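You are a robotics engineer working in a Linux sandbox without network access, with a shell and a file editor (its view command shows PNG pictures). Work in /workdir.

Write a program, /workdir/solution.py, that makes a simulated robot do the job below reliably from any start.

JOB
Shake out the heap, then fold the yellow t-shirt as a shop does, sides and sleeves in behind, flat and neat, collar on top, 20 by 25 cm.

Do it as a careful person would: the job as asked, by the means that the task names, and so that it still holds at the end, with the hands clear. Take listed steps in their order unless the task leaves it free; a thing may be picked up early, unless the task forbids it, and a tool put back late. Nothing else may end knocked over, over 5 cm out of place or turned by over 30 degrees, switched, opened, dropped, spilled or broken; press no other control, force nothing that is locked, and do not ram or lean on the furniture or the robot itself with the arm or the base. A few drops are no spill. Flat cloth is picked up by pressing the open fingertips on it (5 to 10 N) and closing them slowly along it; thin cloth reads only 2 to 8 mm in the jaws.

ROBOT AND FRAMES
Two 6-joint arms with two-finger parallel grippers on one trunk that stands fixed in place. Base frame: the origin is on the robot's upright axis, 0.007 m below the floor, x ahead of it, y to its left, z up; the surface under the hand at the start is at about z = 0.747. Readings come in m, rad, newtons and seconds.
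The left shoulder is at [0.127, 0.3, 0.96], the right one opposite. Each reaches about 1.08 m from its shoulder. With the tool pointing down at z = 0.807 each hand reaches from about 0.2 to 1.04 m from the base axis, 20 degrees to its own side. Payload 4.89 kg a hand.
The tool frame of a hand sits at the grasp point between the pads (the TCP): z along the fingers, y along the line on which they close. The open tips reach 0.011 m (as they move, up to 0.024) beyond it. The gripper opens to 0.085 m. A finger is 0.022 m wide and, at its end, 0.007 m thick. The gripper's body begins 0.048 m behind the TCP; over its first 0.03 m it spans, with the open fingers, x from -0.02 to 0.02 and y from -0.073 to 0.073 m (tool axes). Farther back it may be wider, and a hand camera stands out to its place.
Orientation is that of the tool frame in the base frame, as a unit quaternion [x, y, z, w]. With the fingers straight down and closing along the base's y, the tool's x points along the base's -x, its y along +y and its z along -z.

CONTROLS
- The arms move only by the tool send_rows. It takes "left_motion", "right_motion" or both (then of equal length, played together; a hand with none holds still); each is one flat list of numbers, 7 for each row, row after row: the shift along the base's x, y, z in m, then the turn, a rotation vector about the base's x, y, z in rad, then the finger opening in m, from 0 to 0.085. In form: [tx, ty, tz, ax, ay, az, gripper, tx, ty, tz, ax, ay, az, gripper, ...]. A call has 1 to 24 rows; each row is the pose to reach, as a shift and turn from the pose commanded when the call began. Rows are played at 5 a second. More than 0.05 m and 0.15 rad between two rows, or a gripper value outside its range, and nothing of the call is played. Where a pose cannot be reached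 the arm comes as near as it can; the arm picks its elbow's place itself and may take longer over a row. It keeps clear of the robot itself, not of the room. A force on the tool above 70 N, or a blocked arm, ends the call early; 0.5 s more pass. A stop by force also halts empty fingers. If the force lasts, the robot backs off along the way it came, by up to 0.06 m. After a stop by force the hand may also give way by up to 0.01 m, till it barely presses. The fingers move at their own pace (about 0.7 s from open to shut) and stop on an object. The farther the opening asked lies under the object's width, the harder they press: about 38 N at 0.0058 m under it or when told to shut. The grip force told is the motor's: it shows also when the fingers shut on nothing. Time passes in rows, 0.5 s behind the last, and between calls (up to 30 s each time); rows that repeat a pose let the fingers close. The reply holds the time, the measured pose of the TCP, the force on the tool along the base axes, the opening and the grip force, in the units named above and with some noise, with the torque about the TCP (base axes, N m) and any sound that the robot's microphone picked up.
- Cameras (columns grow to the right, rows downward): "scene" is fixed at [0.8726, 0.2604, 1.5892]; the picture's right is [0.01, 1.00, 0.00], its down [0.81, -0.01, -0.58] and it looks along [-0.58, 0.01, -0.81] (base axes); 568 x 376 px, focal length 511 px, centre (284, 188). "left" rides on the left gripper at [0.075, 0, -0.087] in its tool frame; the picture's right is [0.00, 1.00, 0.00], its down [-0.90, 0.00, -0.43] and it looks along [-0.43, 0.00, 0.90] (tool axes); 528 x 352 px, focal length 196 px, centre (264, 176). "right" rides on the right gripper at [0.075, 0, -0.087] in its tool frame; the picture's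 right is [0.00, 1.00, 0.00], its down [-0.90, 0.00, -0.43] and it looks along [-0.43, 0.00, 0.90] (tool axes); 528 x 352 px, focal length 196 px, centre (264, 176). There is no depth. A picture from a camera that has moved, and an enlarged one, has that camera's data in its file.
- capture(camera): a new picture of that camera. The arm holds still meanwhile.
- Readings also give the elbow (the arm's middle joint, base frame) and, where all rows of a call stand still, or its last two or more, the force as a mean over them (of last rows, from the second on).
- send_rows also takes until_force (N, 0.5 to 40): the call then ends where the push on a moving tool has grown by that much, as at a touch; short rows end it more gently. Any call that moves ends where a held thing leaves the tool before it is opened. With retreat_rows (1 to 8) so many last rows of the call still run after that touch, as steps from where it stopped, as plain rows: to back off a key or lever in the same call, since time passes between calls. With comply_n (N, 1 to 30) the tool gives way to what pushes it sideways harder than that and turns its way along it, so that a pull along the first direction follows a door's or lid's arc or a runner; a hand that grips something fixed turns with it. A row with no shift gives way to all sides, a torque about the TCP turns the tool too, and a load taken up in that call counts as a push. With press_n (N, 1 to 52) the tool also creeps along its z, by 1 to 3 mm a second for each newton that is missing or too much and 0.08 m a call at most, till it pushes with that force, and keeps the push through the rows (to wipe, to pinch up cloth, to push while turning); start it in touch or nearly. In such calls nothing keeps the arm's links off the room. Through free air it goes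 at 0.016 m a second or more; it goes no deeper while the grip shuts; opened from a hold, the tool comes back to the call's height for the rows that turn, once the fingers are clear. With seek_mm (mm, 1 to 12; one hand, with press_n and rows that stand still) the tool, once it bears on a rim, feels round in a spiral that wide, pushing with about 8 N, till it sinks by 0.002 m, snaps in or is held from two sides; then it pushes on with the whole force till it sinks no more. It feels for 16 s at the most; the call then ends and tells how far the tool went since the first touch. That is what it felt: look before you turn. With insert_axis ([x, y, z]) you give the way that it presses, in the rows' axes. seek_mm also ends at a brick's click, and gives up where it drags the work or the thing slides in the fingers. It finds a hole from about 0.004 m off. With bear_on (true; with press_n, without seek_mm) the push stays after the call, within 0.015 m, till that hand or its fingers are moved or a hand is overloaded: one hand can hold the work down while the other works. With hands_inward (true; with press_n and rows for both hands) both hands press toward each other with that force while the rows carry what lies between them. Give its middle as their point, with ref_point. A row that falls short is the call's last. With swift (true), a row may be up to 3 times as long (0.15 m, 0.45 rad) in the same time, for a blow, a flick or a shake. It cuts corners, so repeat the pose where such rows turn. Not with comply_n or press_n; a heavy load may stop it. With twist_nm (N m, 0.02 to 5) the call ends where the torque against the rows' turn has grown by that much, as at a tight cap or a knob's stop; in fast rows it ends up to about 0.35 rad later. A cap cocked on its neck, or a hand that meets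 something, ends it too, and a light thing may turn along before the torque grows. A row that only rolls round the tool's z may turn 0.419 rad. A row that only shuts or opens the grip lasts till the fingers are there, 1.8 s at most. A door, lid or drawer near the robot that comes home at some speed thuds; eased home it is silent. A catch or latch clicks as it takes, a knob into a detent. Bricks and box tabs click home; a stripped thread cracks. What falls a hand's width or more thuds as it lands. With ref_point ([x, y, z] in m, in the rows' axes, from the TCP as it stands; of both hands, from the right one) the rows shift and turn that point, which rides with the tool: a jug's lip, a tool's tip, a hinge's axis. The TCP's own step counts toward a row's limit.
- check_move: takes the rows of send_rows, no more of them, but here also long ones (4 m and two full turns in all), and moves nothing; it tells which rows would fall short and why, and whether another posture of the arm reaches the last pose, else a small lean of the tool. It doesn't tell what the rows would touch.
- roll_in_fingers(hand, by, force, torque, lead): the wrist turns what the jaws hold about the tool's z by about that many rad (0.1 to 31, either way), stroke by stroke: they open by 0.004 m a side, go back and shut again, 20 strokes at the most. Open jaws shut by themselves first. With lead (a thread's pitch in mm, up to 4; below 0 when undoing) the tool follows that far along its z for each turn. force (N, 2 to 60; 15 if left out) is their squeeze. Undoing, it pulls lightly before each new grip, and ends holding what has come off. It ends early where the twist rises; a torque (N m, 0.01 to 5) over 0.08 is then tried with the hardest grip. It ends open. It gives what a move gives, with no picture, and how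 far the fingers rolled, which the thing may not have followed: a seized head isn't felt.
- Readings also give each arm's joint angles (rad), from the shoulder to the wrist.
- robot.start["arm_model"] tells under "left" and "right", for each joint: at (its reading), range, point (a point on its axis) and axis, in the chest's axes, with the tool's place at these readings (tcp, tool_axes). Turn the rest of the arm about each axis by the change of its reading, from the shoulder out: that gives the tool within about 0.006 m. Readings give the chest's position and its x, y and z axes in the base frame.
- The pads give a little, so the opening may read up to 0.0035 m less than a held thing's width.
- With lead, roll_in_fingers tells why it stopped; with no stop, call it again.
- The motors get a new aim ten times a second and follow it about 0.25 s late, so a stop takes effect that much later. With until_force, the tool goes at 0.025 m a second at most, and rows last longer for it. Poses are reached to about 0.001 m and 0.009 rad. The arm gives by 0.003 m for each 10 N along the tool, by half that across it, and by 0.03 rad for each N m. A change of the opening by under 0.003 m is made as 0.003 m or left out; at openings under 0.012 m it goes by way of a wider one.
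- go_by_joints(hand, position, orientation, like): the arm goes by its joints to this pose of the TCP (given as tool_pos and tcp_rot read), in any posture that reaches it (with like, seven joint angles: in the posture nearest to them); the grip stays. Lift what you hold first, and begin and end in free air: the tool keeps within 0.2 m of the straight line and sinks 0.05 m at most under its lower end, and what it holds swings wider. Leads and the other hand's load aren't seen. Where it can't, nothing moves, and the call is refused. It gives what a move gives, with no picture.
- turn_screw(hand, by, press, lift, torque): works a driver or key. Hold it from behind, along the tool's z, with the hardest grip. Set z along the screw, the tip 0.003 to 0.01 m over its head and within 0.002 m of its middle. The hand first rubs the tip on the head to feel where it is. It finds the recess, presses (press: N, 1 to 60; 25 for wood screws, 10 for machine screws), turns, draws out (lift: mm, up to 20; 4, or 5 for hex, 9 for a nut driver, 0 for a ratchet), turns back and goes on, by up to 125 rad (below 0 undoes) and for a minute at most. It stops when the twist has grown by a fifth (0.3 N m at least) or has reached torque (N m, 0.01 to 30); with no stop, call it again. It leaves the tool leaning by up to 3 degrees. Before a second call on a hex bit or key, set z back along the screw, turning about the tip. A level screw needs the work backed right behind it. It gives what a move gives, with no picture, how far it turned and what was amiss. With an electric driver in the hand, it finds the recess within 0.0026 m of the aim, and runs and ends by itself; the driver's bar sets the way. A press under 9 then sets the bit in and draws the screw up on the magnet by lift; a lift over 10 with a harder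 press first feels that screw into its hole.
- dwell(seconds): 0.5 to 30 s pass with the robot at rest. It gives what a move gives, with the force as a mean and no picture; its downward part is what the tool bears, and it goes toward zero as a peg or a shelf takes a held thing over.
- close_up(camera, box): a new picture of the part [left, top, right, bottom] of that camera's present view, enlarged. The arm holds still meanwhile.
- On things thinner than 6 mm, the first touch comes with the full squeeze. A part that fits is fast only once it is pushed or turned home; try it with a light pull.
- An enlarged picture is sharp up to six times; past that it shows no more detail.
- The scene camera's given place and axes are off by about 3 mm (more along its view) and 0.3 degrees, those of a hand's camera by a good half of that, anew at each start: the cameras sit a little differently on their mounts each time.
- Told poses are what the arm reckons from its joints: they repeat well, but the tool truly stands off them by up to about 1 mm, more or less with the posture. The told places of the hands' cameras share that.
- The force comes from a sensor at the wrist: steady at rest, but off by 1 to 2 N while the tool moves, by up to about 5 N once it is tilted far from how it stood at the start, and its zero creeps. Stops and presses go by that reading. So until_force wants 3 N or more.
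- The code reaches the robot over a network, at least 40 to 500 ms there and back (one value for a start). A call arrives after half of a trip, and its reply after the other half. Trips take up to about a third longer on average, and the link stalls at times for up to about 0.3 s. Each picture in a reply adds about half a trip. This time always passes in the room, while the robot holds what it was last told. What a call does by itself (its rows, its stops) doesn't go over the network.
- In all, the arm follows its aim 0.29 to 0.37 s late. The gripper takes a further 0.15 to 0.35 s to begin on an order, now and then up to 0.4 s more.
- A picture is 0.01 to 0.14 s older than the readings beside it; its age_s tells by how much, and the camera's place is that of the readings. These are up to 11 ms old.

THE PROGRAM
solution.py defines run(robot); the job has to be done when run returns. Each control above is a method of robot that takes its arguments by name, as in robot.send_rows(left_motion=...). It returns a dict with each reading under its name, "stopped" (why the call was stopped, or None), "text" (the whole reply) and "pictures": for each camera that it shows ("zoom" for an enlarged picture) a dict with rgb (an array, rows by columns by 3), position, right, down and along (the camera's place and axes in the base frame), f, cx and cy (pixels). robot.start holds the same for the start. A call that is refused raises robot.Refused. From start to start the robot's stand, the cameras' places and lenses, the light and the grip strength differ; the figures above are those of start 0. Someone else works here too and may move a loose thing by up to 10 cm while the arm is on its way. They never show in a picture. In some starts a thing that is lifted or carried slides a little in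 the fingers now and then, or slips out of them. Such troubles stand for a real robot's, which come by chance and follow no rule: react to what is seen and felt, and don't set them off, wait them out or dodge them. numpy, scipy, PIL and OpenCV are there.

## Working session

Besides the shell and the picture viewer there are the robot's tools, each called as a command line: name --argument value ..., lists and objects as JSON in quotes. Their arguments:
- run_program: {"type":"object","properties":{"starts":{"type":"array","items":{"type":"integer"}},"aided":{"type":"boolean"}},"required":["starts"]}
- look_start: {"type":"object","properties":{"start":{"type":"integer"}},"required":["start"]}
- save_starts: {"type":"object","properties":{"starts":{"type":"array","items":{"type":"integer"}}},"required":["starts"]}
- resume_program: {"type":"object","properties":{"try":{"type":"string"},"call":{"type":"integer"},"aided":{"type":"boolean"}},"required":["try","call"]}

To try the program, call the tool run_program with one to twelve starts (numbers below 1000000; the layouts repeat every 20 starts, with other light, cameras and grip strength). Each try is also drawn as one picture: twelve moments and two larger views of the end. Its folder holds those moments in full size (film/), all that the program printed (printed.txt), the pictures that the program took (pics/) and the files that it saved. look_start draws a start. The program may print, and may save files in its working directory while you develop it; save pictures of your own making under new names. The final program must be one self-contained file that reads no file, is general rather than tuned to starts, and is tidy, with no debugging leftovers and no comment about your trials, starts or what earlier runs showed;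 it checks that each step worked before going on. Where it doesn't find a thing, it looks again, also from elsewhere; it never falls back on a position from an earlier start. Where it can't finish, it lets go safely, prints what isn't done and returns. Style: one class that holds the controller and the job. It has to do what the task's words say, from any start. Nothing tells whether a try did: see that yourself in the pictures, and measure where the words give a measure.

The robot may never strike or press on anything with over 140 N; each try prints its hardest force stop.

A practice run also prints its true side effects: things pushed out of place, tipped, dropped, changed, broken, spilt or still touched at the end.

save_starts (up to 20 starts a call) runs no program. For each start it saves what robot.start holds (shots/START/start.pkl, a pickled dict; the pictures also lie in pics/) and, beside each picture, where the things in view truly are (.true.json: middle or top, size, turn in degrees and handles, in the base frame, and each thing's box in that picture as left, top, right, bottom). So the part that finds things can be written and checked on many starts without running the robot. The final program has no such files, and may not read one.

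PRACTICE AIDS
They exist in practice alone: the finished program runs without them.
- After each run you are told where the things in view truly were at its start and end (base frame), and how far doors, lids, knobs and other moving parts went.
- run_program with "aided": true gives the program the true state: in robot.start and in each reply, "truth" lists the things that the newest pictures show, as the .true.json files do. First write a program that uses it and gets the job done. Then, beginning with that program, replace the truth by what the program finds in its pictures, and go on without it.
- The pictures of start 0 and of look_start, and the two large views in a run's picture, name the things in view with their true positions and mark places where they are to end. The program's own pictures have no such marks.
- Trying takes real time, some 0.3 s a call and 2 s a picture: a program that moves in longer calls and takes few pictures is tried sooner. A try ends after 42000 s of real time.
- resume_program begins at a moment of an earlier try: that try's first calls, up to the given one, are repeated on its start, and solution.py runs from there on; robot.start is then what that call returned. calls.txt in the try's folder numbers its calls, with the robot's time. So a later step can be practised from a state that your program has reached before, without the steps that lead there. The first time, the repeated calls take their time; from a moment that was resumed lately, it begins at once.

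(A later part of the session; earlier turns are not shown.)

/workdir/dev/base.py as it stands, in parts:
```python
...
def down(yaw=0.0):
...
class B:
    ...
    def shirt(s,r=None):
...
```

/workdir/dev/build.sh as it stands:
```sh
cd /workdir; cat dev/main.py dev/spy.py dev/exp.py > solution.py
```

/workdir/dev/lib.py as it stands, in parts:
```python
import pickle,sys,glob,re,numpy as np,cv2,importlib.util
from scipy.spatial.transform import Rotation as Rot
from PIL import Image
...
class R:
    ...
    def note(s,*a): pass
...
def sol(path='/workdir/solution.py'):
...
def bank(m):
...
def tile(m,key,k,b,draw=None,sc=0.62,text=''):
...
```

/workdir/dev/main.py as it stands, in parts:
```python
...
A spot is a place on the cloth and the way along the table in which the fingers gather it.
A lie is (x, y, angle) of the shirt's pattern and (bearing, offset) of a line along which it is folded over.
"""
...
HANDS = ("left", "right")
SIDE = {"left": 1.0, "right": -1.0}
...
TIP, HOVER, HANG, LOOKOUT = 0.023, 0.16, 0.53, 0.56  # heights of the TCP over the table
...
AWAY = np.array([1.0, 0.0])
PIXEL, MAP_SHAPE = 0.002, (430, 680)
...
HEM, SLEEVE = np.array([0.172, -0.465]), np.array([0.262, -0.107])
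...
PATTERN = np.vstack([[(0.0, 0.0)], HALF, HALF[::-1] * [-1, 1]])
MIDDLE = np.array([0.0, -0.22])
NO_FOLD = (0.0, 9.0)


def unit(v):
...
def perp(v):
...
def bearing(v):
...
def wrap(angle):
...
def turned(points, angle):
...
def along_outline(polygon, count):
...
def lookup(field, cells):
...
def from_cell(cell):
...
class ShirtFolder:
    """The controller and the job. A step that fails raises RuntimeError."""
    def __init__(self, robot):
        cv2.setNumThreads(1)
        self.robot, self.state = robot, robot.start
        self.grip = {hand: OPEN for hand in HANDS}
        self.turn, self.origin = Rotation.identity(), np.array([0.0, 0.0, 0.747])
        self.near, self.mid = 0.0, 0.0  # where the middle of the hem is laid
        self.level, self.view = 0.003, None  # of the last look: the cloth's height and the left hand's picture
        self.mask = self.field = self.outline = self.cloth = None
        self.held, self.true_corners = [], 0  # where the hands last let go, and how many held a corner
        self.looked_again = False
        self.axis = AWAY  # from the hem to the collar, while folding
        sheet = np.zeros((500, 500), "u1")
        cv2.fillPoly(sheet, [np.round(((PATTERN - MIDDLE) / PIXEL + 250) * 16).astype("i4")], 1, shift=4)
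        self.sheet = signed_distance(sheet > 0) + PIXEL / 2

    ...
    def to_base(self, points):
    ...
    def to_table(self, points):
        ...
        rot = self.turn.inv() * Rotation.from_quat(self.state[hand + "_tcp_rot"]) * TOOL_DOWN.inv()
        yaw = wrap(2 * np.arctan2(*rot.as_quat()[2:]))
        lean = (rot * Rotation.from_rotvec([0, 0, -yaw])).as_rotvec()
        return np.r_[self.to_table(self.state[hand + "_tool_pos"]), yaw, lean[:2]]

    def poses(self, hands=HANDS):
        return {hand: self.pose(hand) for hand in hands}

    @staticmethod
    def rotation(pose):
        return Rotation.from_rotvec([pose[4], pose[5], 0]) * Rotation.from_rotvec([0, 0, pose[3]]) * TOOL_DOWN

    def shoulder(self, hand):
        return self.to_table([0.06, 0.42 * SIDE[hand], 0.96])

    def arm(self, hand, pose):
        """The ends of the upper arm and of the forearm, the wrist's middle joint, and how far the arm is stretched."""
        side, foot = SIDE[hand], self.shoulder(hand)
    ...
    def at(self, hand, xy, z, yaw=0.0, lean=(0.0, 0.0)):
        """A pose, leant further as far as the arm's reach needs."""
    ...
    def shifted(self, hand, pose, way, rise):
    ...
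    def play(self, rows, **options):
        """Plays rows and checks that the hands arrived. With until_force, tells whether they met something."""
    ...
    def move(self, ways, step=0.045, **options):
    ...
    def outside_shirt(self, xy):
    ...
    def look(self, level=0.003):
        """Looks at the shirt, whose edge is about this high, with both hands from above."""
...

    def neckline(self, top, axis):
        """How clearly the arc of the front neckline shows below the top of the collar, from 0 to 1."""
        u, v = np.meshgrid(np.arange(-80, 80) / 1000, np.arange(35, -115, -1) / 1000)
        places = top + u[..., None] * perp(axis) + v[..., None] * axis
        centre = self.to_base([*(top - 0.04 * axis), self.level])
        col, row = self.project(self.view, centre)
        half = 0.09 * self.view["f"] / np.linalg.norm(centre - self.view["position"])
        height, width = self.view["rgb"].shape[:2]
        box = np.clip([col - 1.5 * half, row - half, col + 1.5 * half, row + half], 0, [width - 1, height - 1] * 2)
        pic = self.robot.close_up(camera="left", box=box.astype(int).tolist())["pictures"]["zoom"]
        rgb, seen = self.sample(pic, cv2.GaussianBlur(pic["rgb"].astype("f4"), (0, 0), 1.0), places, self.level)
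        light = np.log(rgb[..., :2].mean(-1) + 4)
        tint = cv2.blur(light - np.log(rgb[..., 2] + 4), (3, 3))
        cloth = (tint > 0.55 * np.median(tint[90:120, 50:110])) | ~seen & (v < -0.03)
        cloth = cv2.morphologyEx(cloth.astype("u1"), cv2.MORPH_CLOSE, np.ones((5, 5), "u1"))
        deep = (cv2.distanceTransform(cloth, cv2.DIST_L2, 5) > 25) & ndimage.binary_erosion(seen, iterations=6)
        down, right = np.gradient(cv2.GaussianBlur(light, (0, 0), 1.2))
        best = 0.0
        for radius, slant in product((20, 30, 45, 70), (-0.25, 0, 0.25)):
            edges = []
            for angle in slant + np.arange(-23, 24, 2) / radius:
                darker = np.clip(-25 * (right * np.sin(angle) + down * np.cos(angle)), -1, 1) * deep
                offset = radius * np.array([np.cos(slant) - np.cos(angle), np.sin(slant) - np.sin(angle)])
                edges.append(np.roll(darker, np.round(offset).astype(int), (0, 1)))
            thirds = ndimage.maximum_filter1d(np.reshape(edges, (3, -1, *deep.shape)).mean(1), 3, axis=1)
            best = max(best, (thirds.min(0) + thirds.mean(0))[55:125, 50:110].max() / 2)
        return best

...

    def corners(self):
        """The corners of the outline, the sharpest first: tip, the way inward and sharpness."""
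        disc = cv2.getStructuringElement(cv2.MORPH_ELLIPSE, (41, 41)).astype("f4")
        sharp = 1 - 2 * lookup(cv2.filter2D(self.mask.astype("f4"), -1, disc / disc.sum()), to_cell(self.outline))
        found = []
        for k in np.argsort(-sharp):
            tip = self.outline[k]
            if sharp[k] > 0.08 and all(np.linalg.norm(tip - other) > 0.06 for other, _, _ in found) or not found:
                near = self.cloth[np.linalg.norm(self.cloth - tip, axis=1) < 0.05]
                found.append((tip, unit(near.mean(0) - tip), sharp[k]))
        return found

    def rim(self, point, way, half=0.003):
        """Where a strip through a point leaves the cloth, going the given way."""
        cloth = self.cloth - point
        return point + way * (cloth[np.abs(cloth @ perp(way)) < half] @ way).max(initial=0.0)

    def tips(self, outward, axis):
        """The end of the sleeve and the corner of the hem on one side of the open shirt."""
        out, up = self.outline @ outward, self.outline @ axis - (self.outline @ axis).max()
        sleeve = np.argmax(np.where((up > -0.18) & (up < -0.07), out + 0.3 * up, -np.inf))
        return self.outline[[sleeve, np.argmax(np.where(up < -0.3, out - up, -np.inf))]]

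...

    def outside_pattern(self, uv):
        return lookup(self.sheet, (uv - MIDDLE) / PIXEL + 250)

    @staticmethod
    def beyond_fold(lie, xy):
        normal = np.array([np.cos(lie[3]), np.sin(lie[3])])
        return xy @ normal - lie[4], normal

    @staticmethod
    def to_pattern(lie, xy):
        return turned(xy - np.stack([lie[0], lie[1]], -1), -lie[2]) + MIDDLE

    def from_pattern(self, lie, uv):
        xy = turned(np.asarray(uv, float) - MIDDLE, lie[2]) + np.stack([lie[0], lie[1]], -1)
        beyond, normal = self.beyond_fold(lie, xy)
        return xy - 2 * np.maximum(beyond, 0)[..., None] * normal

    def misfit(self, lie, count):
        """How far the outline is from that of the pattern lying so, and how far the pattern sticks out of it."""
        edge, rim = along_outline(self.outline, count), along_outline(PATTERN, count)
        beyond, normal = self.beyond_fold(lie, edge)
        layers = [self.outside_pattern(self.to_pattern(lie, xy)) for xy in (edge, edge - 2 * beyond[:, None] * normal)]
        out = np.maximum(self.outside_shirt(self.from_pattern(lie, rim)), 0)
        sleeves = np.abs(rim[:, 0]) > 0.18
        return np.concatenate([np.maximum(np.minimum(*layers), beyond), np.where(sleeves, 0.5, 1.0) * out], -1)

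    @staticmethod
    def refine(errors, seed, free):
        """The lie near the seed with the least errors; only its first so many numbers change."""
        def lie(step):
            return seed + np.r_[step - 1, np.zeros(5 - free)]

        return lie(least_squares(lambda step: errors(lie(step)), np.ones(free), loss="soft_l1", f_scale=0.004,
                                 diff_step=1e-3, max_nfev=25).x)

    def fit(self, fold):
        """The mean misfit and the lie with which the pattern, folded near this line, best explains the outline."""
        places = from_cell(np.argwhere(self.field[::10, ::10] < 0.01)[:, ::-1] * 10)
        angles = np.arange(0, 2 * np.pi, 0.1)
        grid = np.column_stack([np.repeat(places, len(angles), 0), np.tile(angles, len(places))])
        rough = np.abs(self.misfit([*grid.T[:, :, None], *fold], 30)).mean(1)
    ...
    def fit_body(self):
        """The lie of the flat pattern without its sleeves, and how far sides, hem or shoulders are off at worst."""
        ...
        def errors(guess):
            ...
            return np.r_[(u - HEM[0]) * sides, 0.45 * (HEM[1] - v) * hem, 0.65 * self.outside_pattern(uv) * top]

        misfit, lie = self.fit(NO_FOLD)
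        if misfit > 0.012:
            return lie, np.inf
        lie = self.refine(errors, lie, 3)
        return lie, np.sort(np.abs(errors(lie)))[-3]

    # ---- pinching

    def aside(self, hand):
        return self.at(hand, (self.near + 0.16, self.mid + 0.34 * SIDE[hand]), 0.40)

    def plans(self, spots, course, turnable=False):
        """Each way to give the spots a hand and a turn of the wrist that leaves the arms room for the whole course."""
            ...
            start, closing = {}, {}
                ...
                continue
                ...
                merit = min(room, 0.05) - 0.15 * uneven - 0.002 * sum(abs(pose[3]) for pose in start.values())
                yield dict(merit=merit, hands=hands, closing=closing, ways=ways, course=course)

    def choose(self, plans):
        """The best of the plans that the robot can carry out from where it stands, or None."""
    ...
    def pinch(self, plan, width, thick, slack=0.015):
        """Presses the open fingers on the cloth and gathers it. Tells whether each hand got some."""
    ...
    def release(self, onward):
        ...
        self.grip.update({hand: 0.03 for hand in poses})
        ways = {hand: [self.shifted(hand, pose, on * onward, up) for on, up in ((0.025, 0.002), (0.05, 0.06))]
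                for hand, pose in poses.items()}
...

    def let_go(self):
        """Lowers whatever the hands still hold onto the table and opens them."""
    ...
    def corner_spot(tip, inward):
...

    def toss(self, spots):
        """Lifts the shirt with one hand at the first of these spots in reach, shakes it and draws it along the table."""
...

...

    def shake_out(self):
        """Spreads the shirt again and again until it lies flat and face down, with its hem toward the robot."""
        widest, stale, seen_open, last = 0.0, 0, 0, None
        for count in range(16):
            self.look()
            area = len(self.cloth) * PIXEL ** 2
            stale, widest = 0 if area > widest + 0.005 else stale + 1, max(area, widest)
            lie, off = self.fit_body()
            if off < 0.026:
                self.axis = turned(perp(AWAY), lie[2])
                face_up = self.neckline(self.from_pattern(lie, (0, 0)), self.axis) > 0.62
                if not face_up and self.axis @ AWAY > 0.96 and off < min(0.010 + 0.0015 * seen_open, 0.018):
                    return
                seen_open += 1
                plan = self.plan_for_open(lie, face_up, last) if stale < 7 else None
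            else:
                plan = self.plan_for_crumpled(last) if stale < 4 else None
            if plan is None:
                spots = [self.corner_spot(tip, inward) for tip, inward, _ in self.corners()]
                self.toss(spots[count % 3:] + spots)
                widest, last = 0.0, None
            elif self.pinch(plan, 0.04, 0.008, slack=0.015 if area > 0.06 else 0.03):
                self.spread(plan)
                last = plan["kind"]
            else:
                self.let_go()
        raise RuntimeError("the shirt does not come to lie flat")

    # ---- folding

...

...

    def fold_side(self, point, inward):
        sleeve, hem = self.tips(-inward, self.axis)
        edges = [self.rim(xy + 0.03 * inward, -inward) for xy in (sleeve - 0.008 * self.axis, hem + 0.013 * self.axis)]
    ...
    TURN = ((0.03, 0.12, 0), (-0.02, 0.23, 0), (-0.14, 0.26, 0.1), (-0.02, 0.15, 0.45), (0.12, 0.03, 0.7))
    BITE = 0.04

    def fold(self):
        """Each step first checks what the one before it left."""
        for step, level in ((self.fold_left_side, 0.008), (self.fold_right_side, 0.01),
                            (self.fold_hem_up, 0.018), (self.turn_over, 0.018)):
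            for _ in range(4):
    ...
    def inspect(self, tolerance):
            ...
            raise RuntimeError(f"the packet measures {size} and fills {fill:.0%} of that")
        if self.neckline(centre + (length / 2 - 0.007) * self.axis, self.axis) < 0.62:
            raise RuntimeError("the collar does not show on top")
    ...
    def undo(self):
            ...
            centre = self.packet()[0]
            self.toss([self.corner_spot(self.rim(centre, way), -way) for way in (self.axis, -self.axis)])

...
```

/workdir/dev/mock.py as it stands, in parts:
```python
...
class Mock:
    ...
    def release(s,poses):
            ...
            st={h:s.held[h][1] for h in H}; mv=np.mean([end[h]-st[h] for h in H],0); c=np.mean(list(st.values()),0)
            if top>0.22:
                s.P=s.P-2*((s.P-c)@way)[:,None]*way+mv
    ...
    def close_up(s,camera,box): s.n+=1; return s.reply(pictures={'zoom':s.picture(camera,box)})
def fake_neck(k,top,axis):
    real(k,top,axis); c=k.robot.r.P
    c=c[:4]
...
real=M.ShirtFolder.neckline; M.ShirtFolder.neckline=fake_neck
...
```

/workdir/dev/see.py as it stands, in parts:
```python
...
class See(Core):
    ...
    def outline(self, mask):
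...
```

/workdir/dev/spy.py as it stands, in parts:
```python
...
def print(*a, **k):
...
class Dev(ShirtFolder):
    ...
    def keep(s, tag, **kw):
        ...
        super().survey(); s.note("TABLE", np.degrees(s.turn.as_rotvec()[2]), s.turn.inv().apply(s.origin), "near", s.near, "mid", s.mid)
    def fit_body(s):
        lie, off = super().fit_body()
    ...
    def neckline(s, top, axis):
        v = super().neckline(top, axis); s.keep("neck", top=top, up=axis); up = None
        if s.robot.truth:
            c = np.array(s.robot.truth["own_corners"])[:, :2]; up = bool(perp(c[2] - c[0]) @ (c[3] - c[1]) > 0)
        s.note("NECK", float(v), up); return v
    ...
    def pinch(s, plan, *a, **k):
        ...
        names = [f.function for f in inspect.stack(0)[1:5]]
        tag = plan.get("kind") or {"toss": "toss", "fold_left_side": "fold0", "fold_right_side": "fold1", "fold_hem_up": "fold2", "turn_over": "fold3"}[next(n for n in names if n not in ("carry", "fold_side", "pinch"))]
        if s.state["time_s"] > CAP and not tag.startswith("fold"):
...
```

View /workdir/dev/o.png

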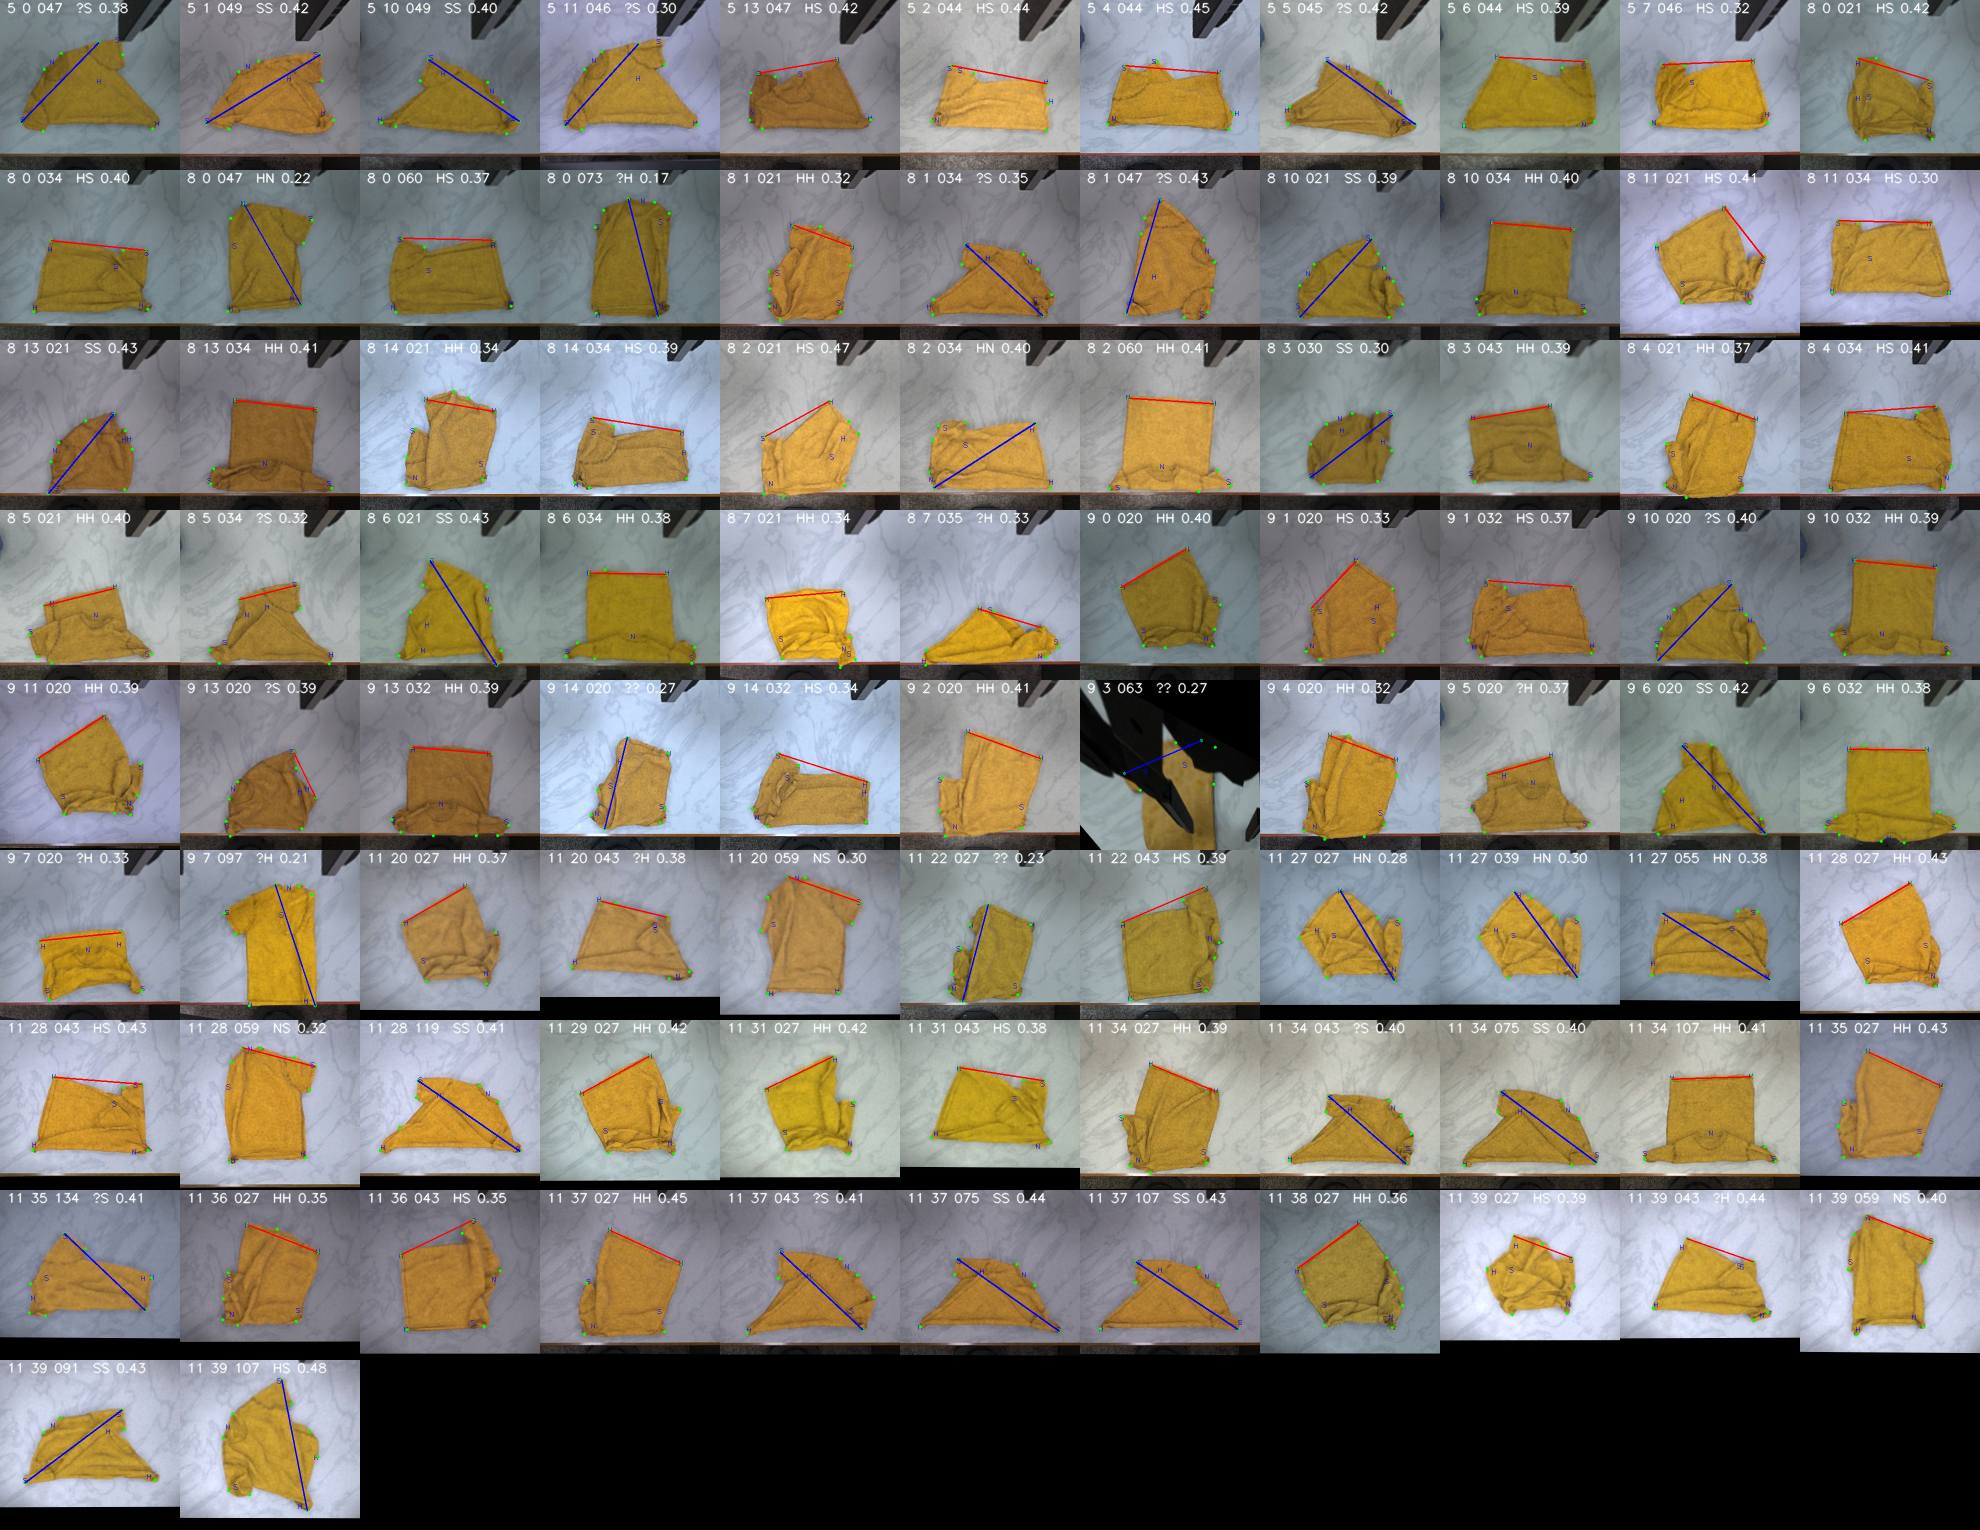

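```bash
cd /workdir && cp dev/main.py dev/main_011.py && python3 - <<'EOF'
s=open('dev/main.py').read()
def between(a,b,new):
    global s
    i=s.index(a); j=s.index(b,i); s=s[:i]+new+s[j:]
def rep(a,b):
    global s
    assert s.count(a)==1,(a,s.count(a)); s=s.replace(a,b)
rep('''A lie is (x, y, angle) of the shirt's pattern and (bearing, offset) of a line along which it is folded over.''','''A lie is (x, y, angle) of the shirt's pattern on the table.''')
rep("NO_FOLD = (0.0, 9.0)\n","AREA = 0.183\n")
between("    def corners(self):","    def rim(self",'''    def share(self):
        """How much of the flat shirt's area the cloth covers."""
        return len(self.cloth) * PIXEL ** 2 / AREA

    def sharpness(self, tips):
        """0 on a straight edge, 0.5 at a square corner."""
        tree = KDTree(self.cloth)
        return 1 - sum(tree.query_ball_point(tips, r, return_length=True) * (PIXEL / r) ** 2 for r in (0.04, 0.08)) / np.pi

    def inward(self, tip):
        return unit(self.cloth[np.linalg.norm(self.cloth - tip, axis=1) < 0.05].mean(0) - tip)

    def corners(self):
        """The corners of the outline, each with its sharpness, the sharpest first."""
        tips = self.outline[::2]
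        found = []
        for tip, sharp in sorted(zip(tips, self.sharpness(tips)), key=lambda corner: -corner[1]):
            if sharp > 0.1 and all(np.linalg.norm(tip - other) > 0.06 for other, _ in found) or not found:
                found.append((tip, sharp))
        return found

''')
between("    def outside_pattern(self","    # ---- pinching",'''    def outside_pattern(self, uv):
        return lookup(self.sheet, (uv - MIDDLE) / PIXEL + 250)

    @staticmethod
    def to_pattern(lie, xy):
        return turned(xy - np.stack(lie[:2], -1), -lie[2]) + MIDDLE

    @staticmethod
    def from_pattern(lie, uv):
        return turned(uv - MIDDLE, lie[2]) + np.stack(lie[:2], -1)

    def misfit(self, lie, count=110):
        """How far the outline is from that of the pattern lying so, and how far the pattern sticks out of it."""
        edge, rim = along_outline(self.outline, count), along_outline(PATTERN, count)
        out = np.maximum(self.outside_shirt(self.from_pattern(lie, rim)), 0)
        sleeves = np.abs(rim[:, 0]) > 0.18
        return np.concatenate([self.outside_pattern(self.to_pattern(lie, edge)), np.where(sleeves, 0.5, 1.0) * out], -1)

    def body_misfit(self, lie):
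        """How far sides, hem and shoulders are from those of the pattern lying so."""
        uv = self.to_pattern(lie, along_outline(self.outline, 240))
        u, v = np.abs(uv[:, 0]), uv[:, 1]
        sides, hem, top = (v < -0.23) & (v > -0.41), (v < -0.3) & (u < 0.145), (v > -0.15) & (u < 0.13)
        return np.r_[(u - HEM[0]) * sides, 0.45 * (HEM[1] - v) * hem, 0.65 * self.outside_pattern(uv) * top]

    @staticmethod
    def refine(errors, seed):
        return seed - 1 + least_squares(lambda step: errors(seed - 1 + step), np.ones(3), loss="soft_l1", f_scale=0.004,
                                        diff_step=1e-3, max_nfev=25).x

    def fit(self):
        """The lie of the pattern that best explains the outline, and how far its body is off. Updates the axis."""
        places = from_cell(np.argwhere(self.field[::10, ::10] < 0.01)[:, ::-1] * 10)
        angles = np.arange(0, 2 * np.pi, 0.1)
        grid = np.column_stack([np.repeat(places, len(angles), 0), np.tile(angles, len(places))])
        rough = np.abs(self.misfit(grid.T[:, :, None], 30)).mean(1)
        lies = []
        for _ in range(2):
            seed = grid[np.argmin(rough)]
            rough[np.abs(wrap(grid[:, 2] - seed[2])) < 0.5] = np.inf
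            lies.append(self.refine(self.misfit, seed))
        lie = self.refine(self.body_misfit, min(lies, key=lambda lie: np.abs(self.misfit(lie)).mean()))
        self.axis = turned(perp(AWAY), lie[2])
        return lie, np.sort(np.abs(self.body_misfit(lie)))[-3]

    def sleeve_is_out(self, lie, outward):
        return (self.tips(outward)[0] - lie[:2]) @ outward > HEM[0] + 0.02

''')
rep('''    def tips(self, outward, axis):
        """The end of the sleeve and the corner of the hem on one side of the open shirt."""
        out, up = self.outline @ outward, self.outline @ axis - (self.outline @ axis).max()''','''    def tips(self, outward):
        """The end of the sleeve and the corner of the hem on one side of the open shirt."""
        out, up = self.outline @ outward, self.outline @ self.axis - (self.outline @ self.axis).max()''')
between("    @staticmethod\n    def corner_spot","    def toss(self",'''    def corner_spot(self, tip):
        inward = self.inward(tip)
        return tip + 0.018 * inward, inward

    def edge_spots(self, a, b):
        """The spots at both ends of an edge, gathered across it."""
        inwards = self.inward(a), self.inward(b)
        across = perp(unit(b - a))
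        across *= np.copysign(1, across @ sum(inwards))
        return [(tip + 0.017 * inward + 0.005 * across, across) for tip, inward in zip((a, b), inwards)]

    def in_line(self, x, y, z, span, yaws, lean=0.0):
        return {hand: self.at(hand, (x, y + SIDE[hand] * span / 2), z, yaws[hand], (0.0, -lean)) for hand in HANDS}

    def hanging(self, start):
        """The course from the table to where the shirt hangs across in front of the robot, and on to its last pose."""
        left, right = start["left"][:2], start["right"][:2]
        chord, centre, goal = left - right, (left + right) / 2, np.array([self.near + 0.52, self.mid])
        swing, span = wrap(np.pi / 2 - bearing(chord)), max(np.linalg.norm(chord) - 0.02, 0.14)
        ways = {hand: [self.at(hand, centre + k * (goal - centre) + SIDE[hand] * span / 2 * turned(unit(chord), k * swing),
                               z, start[hand][3] + k * swing)
                       for k, z in ((0.0, 0.10), (0.3, 0.30), (0.65, 0.45), (1.0, HANG))] for hand in HANDS}
        end = self.in_line(self.near, self.mid, TIP, max(span, 0.3), {hand: way[-1][3] for hand, way in ways.items()})
        return {hand: [*way, end[hand]] for hand, way in ways.items()}

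    def spreading_plans(self, kind, spots):
        for plan in self.plans(spots, self.hanging, turnable=True):
            left, right = (plan["ways"][hand][1][:2] for hand in HANDS)
            yield {**plan, "kind": kind, "gap": np.linalg.norm(left - right),
                   "turns_over": perp(right - left) @ (self.cloth.mean(0) - left) < 0}

    def plan_for_open(self, lie, face_up):
        """Holds that differ from the last one open the folds which that left. The hem is to be held last, face down.

        Any other hold had better leave the face up, as taking the hem after it mostly turns the shirt over.
        """
        outwards = perp(self.axis), -perp(self.axis)
        sleeves, hems = zip(*map(self.tips, outwards))
        square = self.sharpness(hems) > 0.25
        holds = [("sleeves", 0.0, [self.corner_spot(tip) for tip in sleeves])]
        if all(square) and np.linalg.norm(hems[0] - hems[1]) > 0.28:
            holds.append(("hem", 1.0, self.edge_spots(*hems)))
        for outward, sleeve, hem, is_square in zip(outwards, sleeves, hems, square):
            if is_square and self.sleeve_is_out(lie, outward):
                holds.append(("side", 2 * (sleeve - lie[:2]) @ outward, [self.corner_spot(hem), self.corner_spot(sleeve)]))
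        plans = []
        for kind, merit, spots in holds:
            new = any(all(np.linalg.norm(xy - old) > 0.08 for old in self.held) for xy, _ in spots)
            for plan in self.spreading_plans(kind, spots):
                face_down = plan["turns_over"] == face_up
                plans.append({**plan, "merit": plan["merit"] + merit + 2 * (face_down == (kind == "hem")) + 4 * new})
        return self.choose(plans)

    def plan_for_crumpled(self):
        """What hung lowest the last time is an edge or a corner of the shirt itself: that is held next."""
        def depth(tip):
            return tip[0] - self.held[0][0] if self.held else 0.0

        edges, pairs = [], []
        for (a, sharp_a), (b, sharp_b) in combinations(self.corners(), 2):
            gap, sharp = np.linalg.norm(a - b), sharp_a + sharp_b
            crooked = np.abs(self.outside_shirt(np.linspace(a, b, 20))).max()
            if min(depth(a), depth(b)) > 0.12 and min(sharp_a, sharp_b) > 0.28 and 0.2 < gap < 0.47 and crooked < 0.06:
                edges.append((10 + sharp + 2 * (depth(a) + depth(b)) - 5 * crooked, "edge", self.edge_spots(a, b)))
            elif gap > 0.15:
                promise = gap + 0.3 * sharp + 3 * max(depth(a), depth(b)) - 0.15 * abs(a[0] - b[0])
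                pairs.append((promise, "corners", [self.corner_spot(a), self.corner_spot(b)]))
        holds = sorted(edges + pairs, key=lambda hold: -hold[0])[:8]
        return next(filter(None, (self.choose(self.spreading_plans(kind, spots)) for _, kind, spots in holds)), None)

    LAG = 0.045

    def spread(self, plan):
        """Lifts the pinched shirt, stretches and shakes it in the air, and draws it down onto the table."""
        lag = {hand: self.LAG * (plan["kind"] == "side" and hand == plan["hands"][0]) for hand in HANDS}
        rising = {hand: [*way[:-2], self.at(hand, way[-2][:2], HANG - lag[hand], way[-2][3])]
                  for hand, way in self.hanging(self.poses()).items()}
        self.move(rising, 0.075)
        reach = plan["gap"] + 0.03 if plan["kind"] == "side" else 0.6
        self.move({hand: [np.r_[pose[0], self.mid + SIDE[hand] * reach / 2, pose[2:]]]
                   for hand, pose in self.poses().items()}, until_force=3.5)
        if not all(map(self.holding, HANDS)):
            raise RuntimeError("the shirt slipped out of a hand")
        tops = {hand: pose - [0, 0.01 * SIDE[hand], 0, 0, 0, 0] for hand, pose in self.poses().items()}
        shakes = np.outer([0, 1, 1, 0, 0, 1, 1, 0, 0, 0], [-0.09, 0, 0.07, 0, 0, 0])
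        self.play({hand: top + shakes for hand, top in tops.items()}, swift=True)
        lean = np.clip((self.to_base([self.near, self.mid, 0])[0] - 0.36) / 0.25, 0, 0.5)
        self.move({hand: [self.at(hand, (x + k * (self.near + lag[hand] - x), y), z + k * (TIP + 0.012 - z), yaw,
                                  (0.0, -k * lean)) for k in (0.25, 0.5, 0.75, 1.0)]
                   for hand, (x, y, z, yaw, _, _) in tops.items()}, 0.06)
        self.held = [pose[:2] for pose in self.poses().values()]
        self.release(-AWAY)

''')
between("    def shake_out(self):","    # ---- folding",'''    def shake_out(self):
        """Spreads the shirt again and again until it lies flat and face down, with its hem toward the robot."""
        crumpled, slack = 0, 0.011
        for count in range(22):
            self.look()
            crumpled = 0 if self.share() > 0.755 else crumpled + 1
            if crumpled:
                plan = self.plan_for_crumpled()
            else:
                lie, off = self.fit()
                face_up = self.neckline(self.from_pattern(lie, np.zeros(2))) > 0.62
                if not face_up and self.axis @ AWAY > 0.96:
                    if off < slack and all(self.sleeve_is_out(lie, s * perp(self.axis)) for s in (1, -1)):
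                        return
                    slack = min(slack + 0.003, 0.018)
                plan = self.plan_for_open(lie, face_up)
            if plan is None or crumpled > 5 or count == 12:
                spots = [self.corner_spot(tip) for tip, _ in self.corners()]
                self.toss(spots[count % 3:] + spots)
                crumpled = 0
            elif self.pinch(plan, 0.04, 0.008, slack=0.015 if self.share() > 0.33 else 0.03):
                self.spread(plan)
            else:
                self.let_go()
        raise RuntimeError("the shirt does not come to lie flat")

''')
rep("def neckline(self, top, axis):","def neckline(self, top):")
rep('''places = top + u[..., None] * perp(axis) + v[..., None] * axis
        centre = self.to_base([*(top - 0.04 * axis), self.level])''','''places = top + u[..., None] * perp(self.axis) + v[..., None] * self.axis
        centre = self.to_base([*(top - 0.04 * self.axis), self.level])''')
rep("(length / 2 - 0.007) * self.axis, self.axis)","(length / 2 - 0.007) * self.axis)")
rep("self.tips(-inward, self.axis)","self.tips(-inward)")
rep('''        lie, off = self.fit_body()
        if off > 0.026:
            raise RuntimeError("the shirt no longer lies flat")
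        self.axis = turned(perp(AWAY), lie[2])
''','''        lie, off = self.fit()
        if off > 0.026:
            raise RuntimeError("the shirt no longer lies flat")
''')
rep("self.toss([self.corner_spot(self.rim(centre, way), -way) for way","self.toss([self.corner_spot(self.rim(centre, way)) for way")
rep("from scipy.spatial.transform","from scipy.spatial import KDTree\nfrom scipy.spatial.transform")
rep("self.held, self.true_corners = [], 0  # where the hands last let go, and how many held a corner","self.held = []  # where the hands last let go")
rep("# from the hem to the collar, while folding","# from the hem to the collar")
rep("closing=closing, ways=ways, course=course)","closing=closing, ways=ways)")
rep('''    def fold_side(self, point, inward):''','''    def smooth(self):
        """Draws the sleeves apart, so that the chest lies smooth."""
        def course(start):
            middle = np.mean(list(start.values()), axis=0)[:2]
            return {hand: [self.shifted(hand, pose, on * unit(pose[:2] - middle), 0.012) for on in (0.015, 0.06)]
                    for hand, pose in start.items()}

        self.fit()
        spots = [(self.rim(self.tips(way)[0] - 0.03 * way - 0.008 * self.axis, way) - 0.013 * way, -way)
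                 for way in (perp(self.axis), -perp(self.axis))]
        plan = self.choose(self.plans(spots, course))
        if plan is None:
            return True
        if not self.pinch(plan, 0.034, 0.002):
            return False
        ways = course(self.poses())
        self.move({hand: way[:1] for hand, way in ways.items()})
        self.move({hand: way[1:] for hand, way in ways.items()}, until_force=3.0)
        self.move({hand: [self.shifted(hand, pose, 0.015 * plan["closing"][hand], -0.005)] for hand, pose in self.poses().items()})
        self.release({hand: -way for hand, way in plan["closing"].items()})
        return True

    def fold_side(self, point, inward):''')
rep('''        ways = {hand: [self.shifted(hand, pose, on * onward, up)''','''        onward = onward if isinstance(onward, dict) else dict.fromkeys(HANDS, onward)
        ways = {hand: [self.shifted(hand, pose, on * onward[hand], up)''')
rep('''        for step, level in ((self.fold_left_side, 0.008), (self.fold_right_side, 0.01),
                            (self.fold_hem_up, 0.018), (self.turn_over, 0.018)):''','''        for step, level in ((self.smooth, 0.003), (self.fold_left_side, 0.008), (self.fold_right_side, 0.01),
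                            (self.fold_hem_up, 0.018), (self.turn_over, 0.018))[self.FIRST:]:''')
rep("    BITE = 0.04\n","    BITE = 0.04\n    FIRST = 0\n")
open('dev/main.py','w').write(s)

s=open('dev/spy.py').read()
between("    def fit_body(s):","        if s.robot.truth:\n            c =",'''    def fit(s):
        lie, off = super().fit(); s.lie = lie
        s.note("BODY", off, [round(float((s.tips(o)[0] - lie[:2]) @ o - HEM[0]), 3) for o in (perp(s.axis), -perp(s.axis))]); return lie, off
    def neckline(s, top):
        v = super().neckline(top); s.keep("neck", top=top, up=s.axis); up = None
''')
rep('{"toss": "toss",','{"toss": "toss", "smooth": "foldsmooth",')
open('dev/spy.py','w').write(s)

s=open('dev/mock.py').read()
rep("def fake_neck(k,top,axis):\n    real(k,top,axis)","def fake_neck(k,top):\n    real(k,top)")
rep("            if top>0.22:","            if top<0.05: pass\n            elif top>0.2 and np.ptp(s.P,axis=0).max()<0.33:")
open('dev/mock.py','w').write(s)
EOF
sh dev/build.sh; cd dev; cat > t_pol.py <<'EOF'
from lib import *
m=sol(); T=[]; unit,perp=m.unit,m.perp
m.ShirtFolder.choose=lambda k,plans: max(plans,key=lambda p:p['merit'],default=None)
for key,k,b in bank(m):
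    if not re.search(sys.argv[1],key) or not float(sys.argv[2])<k.share()<float(sys.argv[3]) or 'lay' in key or 'diagr' in key: continue
    if b['near'] is None:
        k.mid=np.clip(0.6*k.to_table([0.6,0,0])[1],-0.15,0.06); k.near=np.clip(0.42-k.to_base([0,k.mid,0])[0],0.065,0.16)
    c=b['pts'][:,:2]; up=bool(perp(c[2]-c[0])@(c[3]-c[1])>0); txt=''
    if k.share()>0.755: lie,off=k.fit(); p=k.plan_for_open(lie,up); txt=f"{'U' if up else 'D'} {off*1000:.0f}"+''.join('-+'[int(k.sleeve_is_out(lie,s*perp(k.axis)))] for s in (1,-1))
    else: p=k.plan_for_crumpled()
    def draw(im,P):
        if p:
            for h,col in zip(m.HANDS,((255,0,0),(0,160,0))): cv2.circle(im,P(p['ways'][h][1]),7,col,-1)
    T.append(tile(m,key,k,b,draw,0.5,(p['kind'][:3]+'=~'[int(p['turns_over'])] if p else 'NONE')+txt))
print(len(T)); grid(T,11,sys.argv[4])
EOF
(python3 t_pol.py '^0(08|09|11)' 0.3 0.755 o.png & python3 t_pol.py '^0(08|09|11)' 0.755 1.1 o2.png; wait)
```

```text
81
88
```

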